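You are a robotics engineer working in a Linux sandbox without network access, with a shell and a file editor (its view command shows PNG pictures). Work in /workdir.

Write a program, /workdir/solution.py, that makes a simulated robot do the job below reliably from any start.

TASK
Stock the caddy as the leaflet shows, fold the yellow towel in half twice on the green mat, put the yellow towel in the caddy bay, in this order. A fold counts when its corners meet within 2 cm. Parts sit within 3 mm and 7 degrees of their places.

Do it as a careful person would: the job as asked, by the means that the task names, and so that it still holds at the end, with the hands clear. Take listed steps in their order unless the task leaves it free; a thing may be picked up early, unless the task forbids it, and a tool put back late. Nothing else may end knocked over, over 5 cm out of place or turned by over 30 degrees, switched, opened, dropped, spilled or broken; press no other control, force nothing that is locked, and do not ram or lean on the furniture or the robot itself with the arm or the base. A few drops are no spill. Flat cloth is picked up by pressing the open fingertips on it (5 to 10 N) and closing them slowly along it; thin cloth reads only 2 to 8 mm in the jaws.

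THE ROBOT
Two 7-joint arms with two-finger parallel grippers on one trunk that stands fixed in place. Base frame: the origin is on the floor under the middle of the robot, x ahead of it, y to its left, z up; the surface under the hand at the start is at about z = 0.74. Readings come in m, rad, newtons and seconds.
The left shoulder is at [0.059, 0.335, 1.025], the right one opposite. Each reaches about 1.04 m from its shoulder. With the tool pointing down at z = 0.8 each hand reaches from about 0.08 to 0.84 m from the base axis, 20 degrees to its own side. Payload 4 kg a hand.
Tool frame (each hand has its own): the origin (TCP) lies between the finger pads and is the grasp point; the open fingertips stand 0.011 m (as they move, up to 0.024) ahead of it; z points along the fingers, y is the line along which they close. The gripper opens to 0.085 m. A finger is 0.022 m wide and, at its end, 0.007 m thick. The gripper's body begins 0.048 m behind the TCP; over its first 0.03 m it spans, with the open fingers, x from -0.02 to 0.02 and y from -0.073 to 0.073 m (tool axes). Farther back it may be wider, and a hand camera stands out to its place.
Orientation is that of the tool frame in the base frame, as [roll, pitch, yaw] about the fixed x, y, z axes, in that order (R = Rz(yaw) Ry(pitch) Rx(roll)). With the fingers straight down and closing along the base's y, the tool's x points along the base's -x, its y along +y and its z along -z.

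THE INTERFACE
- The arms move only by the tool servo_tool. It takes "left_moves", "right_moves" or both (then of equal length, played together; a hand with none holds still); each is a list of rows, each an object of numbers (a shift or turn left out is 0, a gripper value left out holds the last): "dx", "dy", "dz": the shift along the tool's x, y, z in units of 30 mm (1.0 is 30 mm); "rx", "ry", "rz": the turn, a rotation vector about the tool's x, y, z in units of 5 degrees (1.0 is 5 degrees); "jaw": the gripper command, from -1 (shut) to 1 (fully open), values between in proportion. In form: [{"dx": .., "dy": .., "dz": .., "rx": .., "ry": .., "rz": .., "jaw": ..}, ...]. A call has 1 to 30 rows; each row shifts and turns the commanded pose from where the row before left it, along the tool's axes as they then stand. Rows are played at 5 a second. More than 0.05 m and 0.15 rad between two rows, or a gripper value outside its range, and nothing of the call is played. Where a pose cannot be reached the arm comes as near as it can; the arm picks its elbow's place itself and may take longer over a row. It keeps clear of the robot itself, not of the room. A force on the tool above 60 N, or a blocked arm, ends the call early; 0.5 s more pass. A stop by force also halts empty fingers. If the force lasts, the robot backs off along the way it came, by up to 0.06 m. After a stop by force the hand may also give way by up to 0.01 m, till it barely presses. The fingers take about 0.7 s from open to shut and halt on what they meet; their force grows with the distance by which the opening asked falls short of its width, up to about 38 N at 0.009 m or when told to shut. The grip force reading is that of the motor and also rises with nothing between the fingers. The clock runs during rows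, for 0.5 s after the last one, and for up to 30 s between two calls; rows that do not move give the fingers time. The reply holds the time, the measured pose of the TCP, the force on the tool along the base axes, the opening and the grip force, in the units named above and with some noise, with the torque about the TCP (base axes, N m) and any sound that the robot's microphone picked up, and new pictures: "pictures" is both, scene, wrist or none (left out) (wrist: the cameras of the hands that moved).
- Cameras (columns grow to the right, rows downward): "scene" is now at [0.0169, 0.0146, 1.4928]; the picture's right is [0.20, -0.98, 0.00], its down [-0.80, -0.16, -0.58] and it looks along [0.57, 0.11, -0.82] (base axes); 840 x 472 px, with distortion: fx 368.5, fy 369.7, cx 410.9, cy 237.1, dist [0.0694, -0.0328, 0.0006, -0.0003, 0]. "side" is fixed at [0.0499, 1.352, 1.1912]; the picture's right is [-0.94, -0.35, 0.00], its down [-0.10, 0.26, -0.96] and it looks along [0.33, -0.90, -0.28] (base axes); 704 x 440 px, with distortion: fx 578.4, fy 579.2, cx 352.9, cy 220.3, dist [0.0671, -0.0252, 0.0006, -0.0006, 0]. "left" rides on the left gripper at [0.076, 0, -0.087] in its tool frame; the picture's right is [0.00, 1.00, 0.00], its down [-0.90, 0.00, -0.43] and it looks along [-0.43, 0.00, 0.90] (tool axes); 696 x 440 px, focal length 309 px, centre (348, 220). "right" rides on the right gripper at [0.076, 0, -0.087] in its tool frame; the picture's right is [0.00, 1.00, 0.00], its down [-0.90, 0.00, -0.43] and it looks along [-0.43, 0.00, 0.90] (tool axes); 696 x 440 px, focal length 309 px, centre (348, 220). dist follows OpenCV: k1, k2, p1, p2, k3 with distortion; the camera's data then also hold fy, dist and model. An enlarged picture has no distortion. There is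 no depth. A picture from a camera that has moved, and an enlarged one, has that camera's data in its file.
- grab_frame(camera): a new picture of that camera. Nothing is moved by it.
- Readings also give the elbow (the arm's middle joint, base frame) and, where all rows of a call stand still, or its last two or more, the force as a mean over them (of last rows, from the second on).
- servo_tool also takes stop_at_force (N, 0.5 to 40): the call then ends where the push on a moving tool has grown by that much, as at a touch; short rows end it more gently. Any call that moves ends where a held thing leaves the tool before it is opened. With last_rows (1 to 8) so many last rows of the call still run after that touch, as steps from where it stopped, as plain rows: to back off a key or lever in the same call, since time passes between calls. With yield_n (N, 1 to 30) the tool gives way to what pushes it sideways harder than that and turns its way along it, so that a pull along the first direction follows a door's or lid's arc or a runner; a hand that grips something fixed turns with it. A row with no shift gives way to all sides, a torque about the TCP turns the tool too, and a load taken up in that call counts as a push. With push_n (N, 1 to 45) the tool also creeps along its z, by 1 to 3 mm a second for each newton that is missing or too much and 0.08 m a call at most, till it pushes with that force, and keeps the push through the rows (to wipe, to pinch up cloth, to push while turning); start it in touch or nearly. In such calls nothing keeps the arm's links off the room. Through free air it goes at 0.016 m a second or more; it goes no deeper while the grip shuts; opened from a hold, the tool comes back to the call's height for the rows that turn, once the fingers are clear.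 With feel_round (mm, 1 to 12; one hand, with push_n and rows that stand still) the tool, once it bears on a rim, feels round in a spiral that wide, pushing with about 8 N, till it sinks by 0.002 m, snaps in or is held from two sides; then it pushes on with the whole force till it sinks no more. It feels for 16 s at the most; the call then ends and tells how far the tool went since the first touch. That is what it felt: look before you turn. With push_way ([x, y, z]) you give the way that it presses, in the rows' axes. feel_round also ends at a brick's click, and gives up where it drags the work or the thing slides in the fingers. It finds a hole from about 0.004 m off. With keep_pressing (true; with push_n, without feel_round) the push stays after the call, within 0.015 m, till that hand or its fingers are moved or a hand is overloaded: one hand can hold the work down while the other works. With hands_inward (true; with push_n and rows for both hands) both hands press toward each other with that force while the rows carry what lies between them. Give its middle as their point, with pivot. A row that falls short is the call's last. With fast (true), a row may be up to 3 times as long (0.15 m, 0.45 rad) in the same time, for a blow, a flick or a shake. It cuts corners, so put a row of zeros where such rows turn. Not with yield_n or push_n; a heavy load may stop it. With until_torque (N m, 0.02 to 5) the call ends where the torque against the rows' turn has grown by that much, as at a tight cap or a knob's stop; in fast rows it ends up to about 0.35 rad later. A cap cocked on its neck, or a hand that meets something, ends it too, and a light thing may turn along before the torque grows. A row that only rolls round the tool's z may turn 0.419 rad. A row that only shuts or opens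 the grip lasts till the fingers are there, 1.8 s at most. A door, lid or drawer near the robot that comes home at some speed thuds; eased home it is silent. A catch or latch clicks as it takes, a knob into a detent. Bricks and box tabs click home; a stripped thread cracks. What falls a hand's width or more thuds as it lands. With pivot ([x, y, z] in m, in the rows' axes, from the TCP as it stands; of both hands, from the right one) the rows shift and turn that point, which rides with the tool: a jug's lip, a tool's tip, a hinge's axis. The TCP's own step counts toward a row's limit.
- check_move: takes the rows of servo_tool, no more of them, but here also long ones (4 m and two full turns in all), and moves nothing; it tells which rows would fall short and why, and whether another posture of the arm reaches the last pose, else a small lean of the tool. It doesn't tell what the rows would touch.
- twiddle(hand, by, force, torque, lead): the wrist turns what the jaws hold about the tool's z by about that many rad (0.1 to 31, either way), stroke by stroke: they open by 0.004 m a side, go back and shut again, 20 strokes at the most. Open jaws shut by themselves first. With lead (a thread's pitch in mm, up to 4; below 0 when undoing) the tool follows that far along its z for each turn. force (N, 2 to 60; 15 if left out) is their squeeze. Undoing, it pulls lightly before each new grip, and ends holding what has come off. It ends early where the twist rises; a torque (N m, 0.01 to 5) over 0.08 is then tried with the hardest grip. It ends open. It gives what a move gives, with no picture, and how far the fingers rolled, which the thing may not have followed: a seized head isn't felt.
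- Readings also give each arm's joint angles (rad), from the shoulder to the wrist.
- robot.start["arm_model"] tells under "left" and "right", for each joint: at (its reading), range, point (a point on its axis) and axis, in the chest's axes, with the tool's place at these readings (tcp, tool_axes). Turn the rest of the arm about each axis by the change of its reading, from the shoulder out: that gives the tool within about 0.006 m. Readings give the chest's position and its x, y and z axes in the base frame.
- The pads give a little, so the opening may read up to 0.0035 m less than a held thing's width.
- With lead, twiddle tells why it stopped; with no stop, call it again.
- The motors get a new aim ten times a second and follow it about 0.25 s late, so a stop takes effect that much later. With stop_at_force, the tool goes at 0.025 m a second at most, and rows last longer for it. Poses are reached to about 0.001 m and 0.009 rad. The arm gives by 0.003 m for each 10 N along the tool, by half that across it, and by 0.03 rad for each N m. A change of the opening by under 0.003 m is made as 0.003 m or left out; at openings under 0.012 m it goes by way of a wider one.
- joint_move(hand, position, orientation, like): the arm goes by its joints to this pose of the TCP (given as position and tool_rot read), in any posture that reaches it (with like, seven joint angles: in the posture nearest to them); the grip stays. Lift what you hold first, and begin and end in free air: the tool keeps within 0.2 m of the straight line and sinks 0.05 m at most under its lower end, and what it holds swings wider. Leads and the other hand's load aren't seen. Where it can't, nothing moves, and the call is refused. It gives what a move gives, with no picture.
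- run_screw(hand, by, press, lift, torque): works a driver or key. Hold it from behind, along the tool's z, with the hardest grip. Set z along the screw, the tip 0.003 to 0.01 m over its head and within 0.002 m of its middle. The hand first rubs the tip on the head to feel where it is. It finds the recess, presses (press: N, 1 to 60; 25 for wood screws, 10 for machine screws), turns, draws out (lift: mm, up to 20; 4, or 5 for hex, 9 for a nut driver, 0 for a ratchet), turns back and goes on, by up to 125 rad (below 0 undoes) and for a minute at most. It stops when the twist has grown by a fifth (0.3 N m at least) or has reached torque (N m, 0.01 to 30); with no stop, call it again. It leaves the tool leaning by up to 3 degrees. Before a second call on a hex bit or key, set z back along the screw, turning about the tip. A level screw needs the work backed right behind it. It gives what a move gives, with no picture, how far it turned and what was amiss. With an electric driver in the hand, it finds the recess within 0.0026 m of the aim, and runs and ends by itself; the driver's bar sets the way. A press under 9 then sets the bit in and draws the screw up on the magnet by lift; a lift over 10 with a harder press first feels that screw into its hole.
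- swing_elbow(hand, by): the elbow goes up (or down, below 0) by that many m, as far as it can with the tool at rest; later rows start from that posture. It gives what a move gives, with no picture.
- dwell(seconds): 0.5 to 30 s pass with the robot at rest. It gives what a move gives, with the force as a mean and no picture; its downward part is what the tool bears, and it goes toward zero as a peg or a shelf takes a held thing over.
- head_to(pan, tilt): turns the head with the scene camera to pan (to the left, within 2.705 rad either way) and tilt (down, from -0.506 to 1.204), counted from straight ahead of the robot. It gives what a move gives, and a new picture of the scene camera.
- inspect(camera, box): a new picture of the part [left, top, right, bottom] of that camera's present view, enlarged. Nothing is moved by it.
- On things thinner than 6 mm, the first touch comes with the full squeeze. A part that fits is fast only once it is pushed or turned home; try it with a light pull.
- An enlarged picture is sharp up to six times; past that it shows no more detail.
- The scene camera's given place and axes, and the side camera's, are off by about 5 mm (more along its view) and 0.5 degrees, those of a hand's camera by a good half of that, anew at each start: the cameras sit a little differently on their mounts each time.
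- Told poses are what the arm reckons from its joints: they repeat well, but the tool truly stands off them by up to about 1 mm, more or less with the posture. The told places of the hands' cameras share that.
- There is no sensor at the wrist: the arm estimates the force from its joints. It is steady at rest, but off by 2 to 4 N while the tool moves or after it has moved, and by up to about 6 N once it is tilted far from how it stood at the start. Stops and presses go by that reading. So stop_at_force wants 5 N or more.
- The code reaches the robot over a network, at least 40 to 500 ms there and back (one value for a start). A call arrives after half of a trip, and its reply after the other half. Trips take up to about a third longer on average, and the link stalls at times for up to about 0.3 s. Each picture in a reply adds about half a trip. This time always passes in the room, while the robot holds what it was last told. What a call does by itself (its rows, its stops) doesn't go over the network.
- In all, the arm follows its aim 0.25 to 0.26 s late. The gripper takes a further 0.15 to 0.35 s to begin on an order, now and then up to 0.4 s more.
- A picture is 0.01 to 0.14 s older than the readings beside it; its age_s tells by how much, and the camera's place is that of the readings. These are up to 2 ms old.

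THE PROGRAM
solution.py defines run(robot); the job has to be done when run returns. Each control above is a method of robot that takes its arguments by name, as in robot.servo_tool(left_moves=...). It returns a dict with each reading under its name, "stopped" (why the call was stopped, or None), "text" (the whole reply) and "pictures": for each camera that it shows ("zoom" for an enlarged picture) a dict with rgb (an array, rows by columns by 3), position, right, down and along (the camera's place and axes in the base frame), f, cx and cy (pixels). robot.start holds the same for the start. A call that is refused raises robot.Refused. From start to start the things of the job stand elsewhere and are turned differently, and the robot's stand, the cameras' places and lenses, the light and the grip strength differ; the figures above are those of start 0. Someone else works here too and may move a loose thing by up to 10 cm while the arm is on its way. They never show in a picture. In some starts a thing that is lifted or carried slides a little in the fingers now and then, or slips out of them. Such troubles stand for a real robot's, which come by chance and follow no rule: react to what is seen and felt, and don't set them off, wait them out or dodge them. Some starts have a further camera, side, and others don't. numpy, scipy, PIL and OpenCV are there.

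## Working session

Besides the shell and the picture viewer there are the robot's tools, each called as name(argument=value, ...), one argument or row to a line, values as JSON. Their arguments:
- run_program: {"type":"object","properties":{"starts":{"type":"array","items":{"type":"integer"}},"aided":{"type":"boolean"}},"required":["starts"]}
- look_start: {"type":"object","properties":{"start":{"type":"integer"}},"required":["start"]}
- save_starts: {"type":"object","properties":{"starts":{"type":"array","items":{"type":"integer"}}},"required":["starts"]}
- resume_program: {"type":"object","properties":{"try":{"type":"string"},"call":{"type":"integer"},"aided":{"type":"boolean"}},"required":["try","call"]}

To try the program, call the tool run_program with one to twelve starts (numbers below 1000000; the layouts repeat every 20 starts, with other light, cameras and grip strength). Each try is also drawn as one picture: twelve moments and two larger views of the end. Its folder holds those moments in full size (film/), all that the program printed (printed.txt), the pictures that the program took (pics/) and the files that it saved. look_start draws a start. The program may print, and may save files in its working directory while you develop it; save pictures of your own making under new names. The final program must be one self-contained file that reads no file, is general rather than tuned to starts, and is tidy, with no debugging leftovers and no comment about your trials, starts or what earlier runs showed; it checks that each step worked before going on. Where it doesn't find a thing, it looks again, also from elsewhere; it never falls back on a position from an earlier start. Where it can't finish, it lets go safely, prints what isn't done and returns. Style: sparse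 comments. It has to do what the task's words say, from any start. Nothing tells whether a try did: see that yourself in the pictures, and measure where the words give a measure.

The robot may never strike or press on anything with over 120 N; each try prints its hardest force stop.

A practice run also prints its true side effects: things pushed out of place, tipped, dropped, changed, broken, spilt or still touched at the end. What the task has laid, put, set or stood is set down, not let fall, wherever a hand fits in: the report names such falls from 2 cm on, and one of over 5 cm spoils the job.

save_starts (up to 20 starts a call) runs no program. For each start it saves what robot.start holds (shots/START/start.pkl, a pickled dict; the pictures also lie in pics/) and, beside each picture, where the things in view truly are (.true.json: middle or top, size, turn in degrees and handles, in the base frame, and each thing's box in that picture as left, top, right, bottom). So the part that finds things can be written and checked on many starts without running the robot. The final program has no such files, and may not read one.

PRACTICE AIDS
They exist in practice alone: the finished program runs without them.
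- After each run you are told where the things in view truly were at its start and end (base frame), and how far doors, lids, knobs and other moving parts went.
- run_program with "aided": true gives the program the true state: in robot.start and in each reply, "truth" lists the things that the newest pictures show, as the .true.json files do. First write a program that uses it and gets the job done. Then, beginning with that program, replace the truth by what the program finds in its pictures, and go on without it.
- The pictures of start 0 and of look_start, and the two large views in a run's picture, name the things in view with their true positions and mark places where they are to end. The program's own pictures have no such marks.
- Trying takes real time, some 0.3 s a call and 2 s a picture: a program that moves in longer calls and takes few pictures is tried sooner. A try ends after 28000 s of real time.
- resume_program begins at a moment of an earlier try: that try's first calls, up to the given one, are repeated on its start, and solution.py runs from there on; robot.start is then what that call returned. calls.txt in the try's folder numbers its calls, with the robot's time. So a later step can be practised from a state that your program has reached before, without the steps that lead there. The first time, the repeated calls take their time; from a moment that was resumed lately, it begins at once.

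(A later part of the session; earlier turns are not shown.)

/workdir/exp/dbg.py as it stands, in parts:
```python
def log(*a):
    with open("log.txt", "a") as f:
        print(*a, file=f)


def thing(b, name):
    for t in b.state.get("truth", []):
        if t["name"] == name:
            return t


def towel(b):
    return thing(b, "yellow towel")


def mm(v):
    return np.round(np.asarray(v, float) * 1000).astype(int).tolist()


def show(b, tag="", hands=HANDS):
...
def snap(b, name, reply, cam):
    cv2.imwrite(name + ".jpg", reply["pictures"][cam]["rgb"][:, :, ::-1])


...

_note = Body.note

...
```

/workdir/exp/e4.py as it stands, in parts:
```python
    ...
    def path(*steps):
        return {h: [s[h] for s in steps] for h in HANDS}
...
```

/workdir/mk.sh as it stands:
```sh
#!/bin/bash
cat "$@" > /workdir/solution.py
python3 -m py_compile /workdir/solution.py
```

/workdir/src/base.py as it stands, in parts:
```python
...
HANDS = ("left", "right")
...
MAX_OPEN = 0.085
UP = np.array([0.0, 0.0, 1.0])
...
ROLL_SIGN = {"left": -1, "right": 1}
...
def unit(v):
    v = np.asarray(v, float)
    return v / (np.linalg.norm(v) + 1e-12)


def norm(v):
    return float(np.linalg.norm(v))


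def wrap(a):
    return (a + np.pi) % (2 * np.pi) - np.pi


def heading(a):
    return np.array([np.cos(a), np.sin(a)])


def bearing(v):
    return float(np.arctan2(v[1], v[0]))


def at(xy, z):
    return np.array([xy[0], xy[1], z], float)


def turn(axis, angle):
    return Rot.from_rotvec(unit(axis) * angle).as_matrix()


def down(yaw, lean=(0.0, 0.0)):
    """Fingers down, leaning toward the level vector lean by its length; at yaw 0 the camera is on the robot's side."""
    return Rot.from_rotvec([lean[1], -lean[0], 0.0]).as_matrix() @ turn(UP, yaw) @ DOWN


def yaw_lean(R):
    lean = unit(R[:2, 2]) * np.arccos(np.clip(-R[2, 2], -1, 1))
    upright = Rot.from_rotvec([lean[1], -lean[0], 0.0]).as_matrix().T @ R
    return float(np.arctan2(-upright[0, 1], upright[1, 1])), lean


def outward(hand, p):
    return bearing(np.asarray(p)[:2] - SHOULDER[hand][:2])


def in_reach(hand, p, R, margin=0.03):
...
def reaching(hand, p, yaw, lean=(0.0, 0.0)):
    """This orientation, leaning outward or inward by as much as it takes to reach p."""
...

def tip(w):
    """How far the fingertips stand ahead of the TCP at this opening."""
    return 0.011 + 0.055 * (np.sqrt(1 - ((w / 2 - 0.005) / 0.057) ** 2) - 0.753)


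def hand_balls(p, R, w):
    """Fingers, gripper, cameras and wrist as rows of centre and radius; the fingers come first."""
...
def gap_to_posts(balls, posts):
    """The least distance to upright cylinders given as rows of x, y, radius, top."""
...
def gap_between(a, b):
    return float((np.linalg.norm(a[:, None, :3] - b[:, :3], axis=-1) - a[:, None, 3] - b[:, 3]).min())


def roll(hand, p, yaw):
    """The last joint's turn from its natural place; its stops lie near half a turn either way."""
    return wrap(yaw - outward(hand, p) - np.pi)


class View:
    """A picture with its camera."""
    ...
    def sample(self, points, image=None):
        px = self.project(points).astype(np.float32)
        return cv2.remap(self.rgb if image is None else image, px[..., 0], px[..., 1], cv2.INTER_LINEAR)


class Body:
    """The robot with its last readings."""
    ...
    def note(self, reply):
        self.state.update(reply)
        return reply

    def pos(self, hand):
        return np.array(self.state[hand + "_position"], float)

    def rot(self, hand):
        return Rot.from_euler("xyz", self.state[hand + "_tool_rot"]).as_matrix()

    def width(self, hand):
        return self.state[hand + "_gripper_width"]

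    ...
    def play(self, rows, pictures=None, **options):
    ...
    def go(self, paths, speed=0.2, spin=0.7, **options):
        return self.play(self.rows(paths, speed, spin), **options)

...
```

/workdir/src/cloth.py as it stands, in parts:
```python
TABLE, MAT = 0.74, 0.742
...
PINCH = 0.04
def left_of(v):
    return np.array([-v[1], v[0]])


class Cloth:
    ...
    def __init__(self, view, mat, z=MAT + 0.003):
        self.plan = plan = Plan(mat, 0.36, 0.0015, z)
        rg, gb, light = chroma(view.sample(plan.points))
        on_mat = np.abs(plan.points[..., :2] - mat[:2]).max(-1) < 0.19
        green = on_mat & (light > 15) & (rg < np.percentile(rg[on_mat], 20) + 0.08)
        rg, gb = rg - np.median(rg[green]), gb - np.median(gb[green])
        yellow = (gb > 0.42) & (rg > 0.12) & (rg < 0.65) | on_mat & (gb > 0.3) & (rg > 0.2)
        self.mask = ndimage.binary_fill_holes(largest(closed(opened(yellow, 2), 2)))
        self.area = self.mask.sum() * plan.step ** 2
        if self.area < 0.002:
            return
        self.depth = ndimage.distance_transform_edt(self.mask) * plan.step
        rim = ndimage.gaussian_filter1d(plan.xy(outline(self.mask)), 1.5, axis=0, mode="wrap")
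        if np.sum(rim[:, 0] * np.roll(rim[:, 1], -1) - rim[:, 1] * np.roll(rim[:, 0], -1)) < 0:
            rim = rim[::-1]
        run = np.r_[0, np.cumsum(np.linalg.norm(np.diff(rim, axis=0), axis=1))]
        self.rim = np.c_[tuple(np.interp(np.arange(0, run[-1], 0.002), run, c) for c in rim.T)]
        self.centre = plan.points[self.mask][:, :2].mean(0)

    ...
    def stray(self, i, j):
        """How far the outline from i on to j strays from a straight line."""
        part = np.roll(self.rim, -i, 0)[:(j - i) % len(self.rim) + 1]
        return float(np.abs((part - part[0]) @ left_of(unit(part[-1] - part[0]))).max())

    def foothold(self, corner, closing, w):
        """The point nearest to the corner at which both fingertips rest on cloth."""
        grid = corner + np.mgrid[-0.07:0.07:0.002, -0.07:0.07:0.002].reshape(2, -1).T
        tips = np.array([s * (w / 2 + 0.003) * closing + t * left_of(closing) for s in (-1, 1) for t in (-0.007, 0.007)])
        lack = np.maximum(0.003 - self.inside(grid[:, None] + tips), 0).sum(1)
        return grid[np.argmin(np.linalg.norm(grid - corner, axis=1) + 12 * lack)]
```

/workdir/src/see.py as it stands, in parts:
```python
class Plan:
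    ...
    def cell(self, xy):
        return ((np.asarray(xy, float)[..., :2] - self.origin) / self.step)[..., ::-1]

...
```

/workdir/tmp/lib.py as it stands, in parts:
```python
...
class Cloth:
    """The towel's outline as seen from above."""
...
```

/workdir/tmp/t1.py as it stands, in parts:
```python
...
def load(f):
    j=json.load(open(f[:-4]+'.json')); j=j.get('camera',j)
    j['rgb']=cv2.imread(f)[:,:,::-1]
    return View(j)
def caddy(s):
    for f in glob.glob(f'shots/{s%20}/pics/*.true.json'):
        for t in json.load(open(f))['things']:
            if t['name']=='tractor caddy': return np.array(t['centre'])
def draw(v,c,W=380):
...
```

```bash
cd /workdir && python3 - <<'E'
import sys; sys.path.insert(0,'tmp')
from t1 import *
out=[]
for s in range(8):
    mat=caddy(s)+[.025,.345,0]
    fs=sorted(glob.glob(f'runs/005_start{s}/pics/*_left.png'))
    for f in (fs[1],fs[3],fs[-1]):
        v=load(f); out.append(cv2.resize(draw(v,Cloth(v,mat)),(320,320),interpolation=cv2.INTER_AREA))
cv2.imwrite('tmp/m.png',np.vstack([np.hstack(out[i:i+6]) for i in range(0,24,6)]))
E
```

```text
(no output)
```

View /workdir/tmp/m.png

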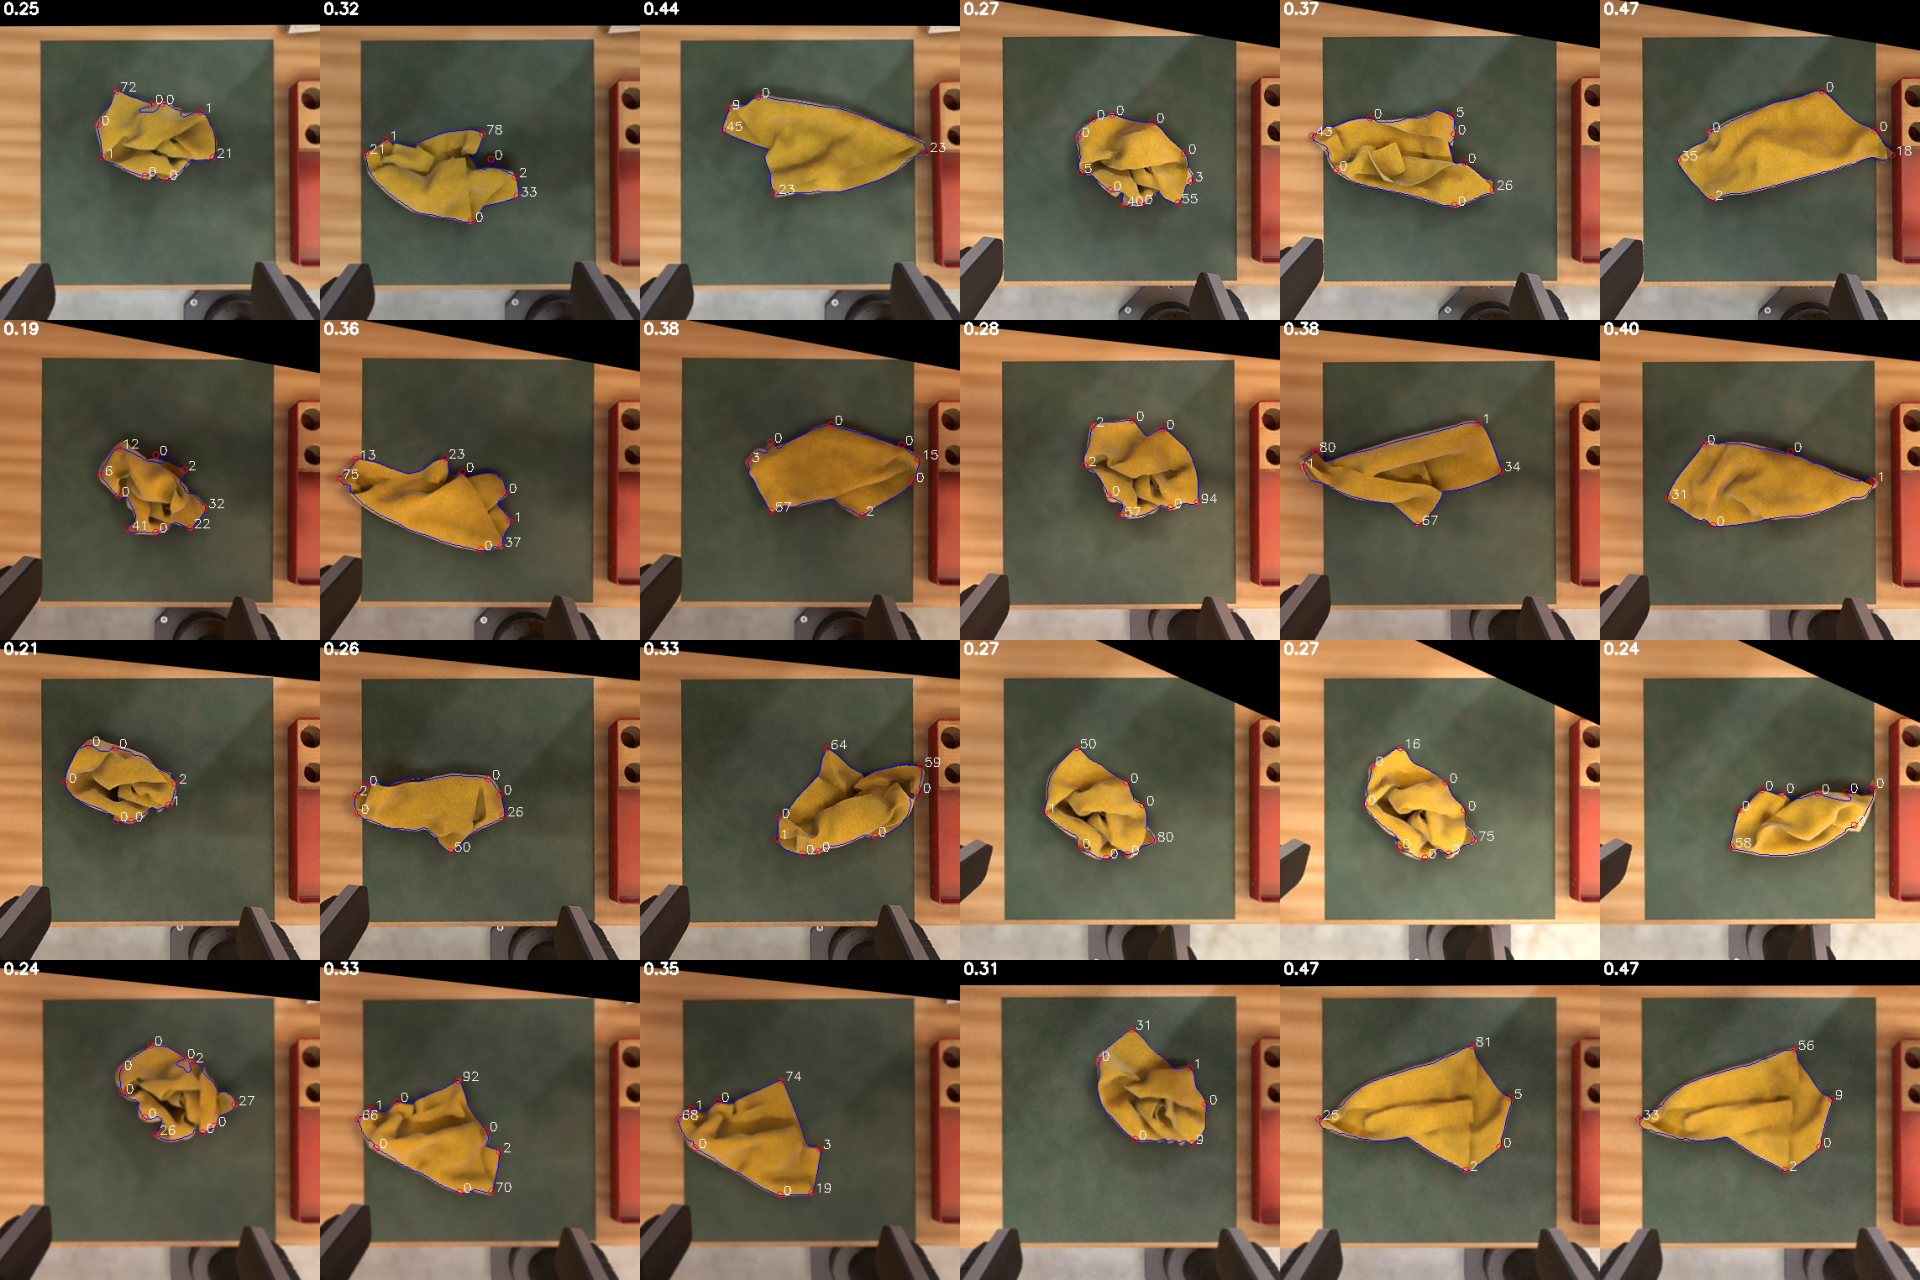

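```bash
cd /workdir && python3 - <<'E'
s=open('src/cloth.py').read()
s=s.replace("on_mat & (gb > 0.3) & (rg > 0.2)","on_mat & (rg > 0.2) & (gb > 0.05)").replace("< 0.19\n","< 0.195\n")
open('src/cloth.py','w').write(s)
import pickle
T={}
for k in range(20):
    st=pickle.load(open(f'shots/{k}/start.pkl','rb')); T[k]=[round(x,3) for x in st['left_position']]
s=open('exp/dbg.py').read()
a=s.index('def tip(w)'); b=s.index('_note = Body.note')
s=s[:a]+f'''STARTS = {T}


def which(robot):
    return min(STARTS, key=lambda k: norm(np.subtract(STARTS[k], robot.start["left_position"])))


def drawing(name, v, c, marks=()):
    im = v.sample(c.plan.points)[:, :, ::-1].copy()
    for p in marks:
        cv2.circle(im, tuple(map(int, c.plan.cell(p))), 5, (255, 0, 0), 2)
    im = im[::-1, ::-1].copy()
    n = c.plan.n - 1
    for i, q in c.tips():
        p = (n - c.plan.cell(c.rim[i])).astype(int)
        cv2.circle(im, tuple(map(int, p)), 3, (0, 0, 255), 1)
        cv2.putText(im, '%d' % (q * 100), (int(p[0]) + 4, int(p[1])), 0, 0.45, (255, 255, 255), 1)
    im = im[50:-50, 50:-50].copy()
    cv2.putText(im, '%.2f' % (c.area / .09), (320, 16), 0, 0.6, (255, 255, 255), 2)
    cv2.imwrite(name + ".jpg", im)


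'''+s[b:]
open('exp/dbg.py','w').write(s)
print(T)
E
cat > exp/e5.py <<'E'


def survey(b, mat):
    o = outward("left", mat)
    p = at(mat[:2] - 0.12 * heading(o), 1.12)
    q = np.array([min(mat[0], 0.5), mat[1] - 0.42, 1.05])
    r = b.go({"left": [(p, down(o + np.pi, 0.42 * heading(o)), 0.085)], "right": [(q, down(outward("right", q) + np.pi), 0.05)]}, speed=0.24)
    return View(b.note(b.robot.grab_frame(camera="left"))["pictures"]["left"])


def holds(cloth, hand, corner, closing, posts, then=0.0, w=PINCH):
    """Ways to pinch near this corner, best first, as cost, point and orientation."""
    found = []
    for off in np.radians([0, 10, -10, 20, -20, 30, -30, 45, -45, 60, -60, 75, -75, 90]):
        xy = cloth.foothold(corner, heading(closing + off), w)
        for yaw in (closing + off + np.pi / 2, closing + off - np.pi / 2):
            r = roll(hand, xy, yaw)
            if abs(r) > 2.6 or abs(r + then) > 2.45:
                continue
            for lean in np.arange(-0.5, 0.9, 0.1):
                R = down(yaw, -lean * heading(yaw))
                p = at(xy, MAT + 0.011 * abs(np.sin(lean))) - tip(w) * R[:, 2]
                balls = hand_balls(p, R, w)
                if in_reach(hand, p, R) and in_reach(hand, p + 0.07 * UP, R) and gap_to_posts(balls, posts) > 0.008:
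                    found.append((abs(off) + 0.5 * abs(lean) + 0.05 * abs(r) + 10 * norm(xy - corner), p, R, balls))
    return sorted(found, key=lambda f: f[0])


def pinch(b, grips, inward, together):
    b.go({h: [(at(p, max(b.pos(h)[2], 0.93)), reaching(h, at(p, max(b.pos(h)[2], 0.93)), *yaw_lean(R)), PINCH), (p + 0.07 * UP, R), (p + 0.005 * UP,)] for h, (p, R) in grips.items()}, speed=0.22)
    rows = {}
    for h, (p, R) in grips.items():
        share = float(np.clip(1.4 * R[:2, 1] @ inward[h], -1, 1))
        ws = list(np.linspace(PINCH, 0.014, 7)) + [0.0, 0.0, 0.0]
        rows[h] = [{"jaw": b.jaw[h]}] * 2 + [{"dy": share * (a - c) / 2 / 0.03, "jaw": 2 * c / MAX_OPEN - 1} for a, c in zip(ws, ws[1:])]
    if together:
        b.play(rows, push_n=7)
    else:
        for h in rows:
            b.play({h: rows[h]}, push_n=7)
    show(b, "pinched", list(grips))


def pair(cloth, mat, posts, a, c, ia, ic, beta):
    best = None
    for (l, il), (r, ir) in (((a, ia), (c, ic)), ((c, ic), (a, ia))):
        e = unit(l - r)
        swing = wrap(np.pi / 2 - bearing(e))
        if abs(swing) > 2.0:
            continue
        n = left_of(e) * np.sign(left_of(e) @ (cloth.centre - l))
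        ls = holds(cloth, "left", l, bearing(np.cos(beta) * e + np.sin(beta) * n), posts, swing)
        rs = holds(cloth, "right", r, bearing(-np.cos(beta) * e + np.sin(beta) * n), posts, swing)
        options = sorted(((f[0] + g[0] + 0.3 * abs(swing), i, j) for i, f in enumerate(ls) for j, g in enumerate(rs)))
        for cost, i, j in options[:3000]:
            if gap_between(ls[i][3], rs[j][3]) > 0.025:
                if best is None or cost < best[0]:
                    best = cost, {"left": ls[i][1:3], "right": rs[j][1:3]}, {"left": il, "right": ir}, n
                break
    return best


def spread(b, mat, grips, inward, n, together, tag):
    pinch(b, grips, inward, together)
    tips = {h: b.pos(h) + 0.02 * b.rot(h)[:, 2] for h in HANDS}
    e = (tips["left"] - tips["right"])[:2]
    mid, half, swing = (tips["left"] + tips["right"])[:2] / 2, norm(e) / 2, wrap(np.pi / 2 - bearing(e))
    yaws = {h: yaw_lean(b.rot(h)) for h in HANDS}
    body = np.sign((turn(UP, swing) @ at(n, 0))[0])

    def pose(xy, z, half, share=1.0, lean=None):
        out = {}
        for h, s in zip(HANDS, (1, -1)):
            q = at(xy + s * half * heading(bearing(e) + share * swing), z)
            l = (1 - share) * (turn(UP, share * swing) @ at(yaws[h][1], 0))[:2] + share * np.array([0.0, -0.15 * s])
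            R = reaching(h, q + 0.02 * UP, yaws[h][0] + share * swing, l)
            out[h] = (q - 0.02 * R[:, 2], R)
        return out

    def path(*steps):
        return {h: [s[h] for s in steps] for h in HANDS}

    y = mat[1] - 0.01
    hang = np.array([mat[0] - 0.02 + 0.17 * body, y])
    b.go(path(pose(mid, 0.80, half - 0.004, 0), pose(mid, 0.92, half - 0.008, 0)))
    show(b, "lifted")
    held = [h for h in HANDS if b.width(h) > 0.001]
    half = min(half - 0.008, 0.12)
    b.go(path(*[pose(mid + (hang - mid) * k, 0.92 + 0.17 * min(1, 2 * k), half, k) for k in (0.25, 0.5, 0.75, 1)]), speed=0.15)
    if len(held) == 2:
        b.go(path(pose(hang, 1.09, 0.2)), stop_at_force=5)
        half = norm(b.pos("left") + 0.02 * b.rot("left")[:, 2] - b.pos("right") - 0.02 * b.rot("right")[:, 2]) / 2 - 0.005
    r = b.go(path(pose(hang, 1.09, half)), pictures="scene")
    snap(b, tag + "h", r, "scene")
    show(b, "taut %.3f body %d swing %.0f" % (2 * half, body, np.degrees(swing)))
    x = lambda d: hang - [body * d, 0]
    b.go(path(pose(x(0.0), 1.05, half), pose(x(0.24), 0.80, half), pose(x(0.28), 0.76, half), pose(x(0.30), 0.752, half)), speed=0.12)
    show(b, "laid")
    b.go({h: [(b.pos(h) + [-body * 0.008 * k, 0, 0], None, 0.015 * k) for k in (1, 2, 3)] + [(None,)] * 2 + [(b.pos(h) + [-body * 0.03, 0, 0.04],), (b.pos(h) + [-body * 0.03, 0, 0.2], reaching(h, b.pos(h) + [-body * 0.03, 0, 0.2], *yaw_lean(b.rot(h))))] for h in HANDS})


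def shake_out(b, cloth, mat, posts, i):
    corner, inward = cloth.rim[i], cloth.inward(i)
    o = bearing(inward)
    _, p, R, _ = holds(cloth, "left", corner, o, posts)[0]
    pinch(b, {"left": (p, R)}, {"left": inward}, False)
    way = unit([0.5, 1.0])
    yaw = yaw_lean(R)[0] + bearing(-way) - o
    if abs(roll("left", mat, yaw)) > 2.5:
        yaw += np.pi
    hang = mat[:2] - 0.17 * way
    P = lambda xy, z: (at(xy, z), reaching("left", at(xy, z), yaw))
    b.go({"left": [(p + 0.1 * UP,), P(p[:2], 1.1), P(hang, 1.22)]})
    b.go({"left": [P(hang, 1.17), P(hang + 0.33 * way, 0.84), P(hang + 0.38 * way, 0.775)]}, speed=0.12)
    show(b, "dragged", ["left"])
    q = b.pos("left")
    b.go({"left": [(None, None, 0.045)] * 4 + [(q + at(0.02 * way, 0.03),), P(q[:2], 0.95)]})


def run(robot):
    b = Body(robot)
    k = which(robot)
    two_first, beta, together = k % 4 >= 2, np.radians(90 if k % 2 == 0 else 45), k >= 6
    c = np.array(thing(b, "tractor caddy")["centre"])
    mat = c + [0.025, 0.345, 0]
    posts = [(c[0] + dx, c[1] + 0.09, 0.022, 0.775) for dx in np.arange(-0.14, 0.15, 0.02)]
    for it in range(5):
        v = survey(b, mat)
        cloth = Cloth(v, mat)
        log("=== it", it, "area %.2f" % (cloth.area / 0.09), towel(b)["lies_open"], mm(towel(b)["own_corners"]))
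        tips = cloth.tips()
        if it == 4:
            drawing("it%d" % it, v, cloth)
            break
        options = []
        for i, qi in tips:
            for j, qj in tips:
                d = norm(cloth.rim[i] - cloth.rim[j])
                if d > 0.12:
                    options.append((d if it == 0 else min(d, 0.6 - d) - 2.5 * cloth.stray(i, j) + 0.1 * (qi + qj), i, j))
        plan = None
        if it or two_first:
            for s, i, j in sorted(options)[::-1][:5]:
                plan = pair(cloth, mat, posts, cloth.rim[i], cloth.rim[j], cloth.inward(i), cloth.inward(j), beta)
                if plan:
                    break
        if plan:
            drawing("it%d" % it, v, cloth, [p + 0.02 * R[:, 2] for p, R in plan[1].values()])
            spread(b, mat, *plan[1:], together, "it%d" % it)
        else:
            i = max(tips, key=lambda t: t[1] * 0.05 + norm(cloth.rim[t[0]] - cloth.centre))[0]
            drawing("it%d" % it, v, cloth, [cloth.rim[i]])
            shake_out(b, cloth, mat, posts, i)
E
./mk.sh src/base.py src/see.py src/cloth.py exp/dbg.py exp/e5.py
cat > tmp/fake.py <<'E'
import sys,pickle,glob,json,copy,os
sys.path.insert(0,'/workdir'); sys.path.insert(0,'/workdir/tmp')
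import numpy as np, cv2
from scipy.spatial.transform import Rotation as Rot
class Fake:
    class Refused(Exception): pass
    def __init__(s,k,pics):
        s.start=pickle.load(open(f'/workdir/shots/{k}/start.pkl','rb'))
        s.start['truth']=[t for f in glob.glob(f'/workdir/shots/{k}/pics/*.true.json') for t in json.load(open(f))['things']]
        s.s={k:v for k,v in s.start.items()}; s.pics=pics; s.n=0; s.calls=0
    def pic(s):
        f=s.pics[s.n%len(s.pics)]; s.n+=1
        j=json.load(open(f[:-4]+'.json')); j['rgb']=cv2.imread(f)[:,:,::-1]; return j
    def grab_frame(s,camera): return dict(s.s,pictures={camera:s.pic()})
    def servo_tool(s,pictures=None,**kw):
        import solution as S
        n=0
        for h in ('left','right'):
            rows=kw.get(h+'_moves') or []
            assert len(rows)<=30
            n=max(n,len(rows))
            p=np.array(s.s[h+'_position']); R=Rot.from_euler('xyz',s.s[h+'_tool_rot']).as_matrix()
            for r in rows:
                d=np.array([r.get(k,0) for k in('dx','dy','dz')])*.03; w=np.radians([r.get(k,0)*5 for k in('rx','ry','rz')])
                assert np.linalg.norm(d)<=.05 and np.linalg.norm(w)<=.15,(d,w)
                p=p+R@d; R=R@Rot.from_rotvec(w).as_matrix()
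                if not S.in_reach(h,p,R,0.005): print('  unreachable',s.calls,h,p.round(3),np.round(S.yaw_lean(R)[1],2))
                if 'jaw' in r: s.s[h+'_gripper_width']=max(0.0024,(r['jaw']+1)/2*.085)
            s.s[h+'_position']=list(p); s.s[h+'_tool_rot']=list(Rot.from_matrix(R).as_euler('xyz'))
            if rows:
                j=list(s.s[h+'_joint angles']); j[6]=S.ROLL_SIGN[h]*S.roll(h,p,S.yaw_lean(R)[0]); s.s[h+'_joint angles']=j
        s.s['clock']+=n*.2+.7; s.calls+=1
        return dict(s.s,stopped=None,text='',pictures=s.start['pictures'])
if __name__=='__main__':
    import solution,time
    os.makedirs('/workdir/tmp/f',exist_ok=True); os.chdir('/workdir/tmp/f')
    for k in map(int,sys.argv[1:]):
        fs=sorted(glob.glob(f'/workdir/runs/005_start{k}/pics/*_left.png'))
        r=Fake(k,[fs[1],fs[3],fs[-1]]); t=time.time(); solution.run(r); print(k,r.s['clock'],r.calls,time.time()-t)
E
python3 tmp/fake.py 0 1 2 3 5 7 2>&1 | tail -40
```

```text
{0: [0.508, 0.193, 1.005], 1: [0.45, 0.095, 1.029], 2: [0.453, 0.084, 1.061], 3: [0.452, 0.084, 1.046], 4: [0.527, 0.132, 0.983], 5: [0.376, 0.025, 1.019], 6: [0.446, 0.108, 1.071], 7: [0.416, 0.197, 1.076], 8: [0.447, 0.108, 1.051], 9: [0.376, 0.011, 0.992], 10: [0.437, 0.143, 1.067], 11: [0.449, 0.097, 1.047], 12: [0.454, 0.074, 1.091], 13: [0.52, 0.159, 1.017], 14: [0.455, 0.068, 1.055], 15: [0.451, 0.093, 1.083], 16: [0.514, 0.176, 1.03], 17: [0.505, 0.2, 1.036], 18: [0.375, 0.033, 1.035], 19: [0.449, 0.097, 1.035]}
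0 117.90000000000006 37 0.8418867588043213
  unreachable 15 left [0.786 0.423 0.792] [ 0.04 -0.15]
  unreachable 15 left [0.789 0.423 0.812] [ 0.04 -0.15]
1 115.10000000000004 37 0.7856106758117676
2 126.70000000000003 41 1.0272924900054932
3 121.30000000000004 41 0.9908854961395264
5 115.30000000000004 37 0.9919612407684326
7 110.70000000000005 37 0.7956523895263672
```

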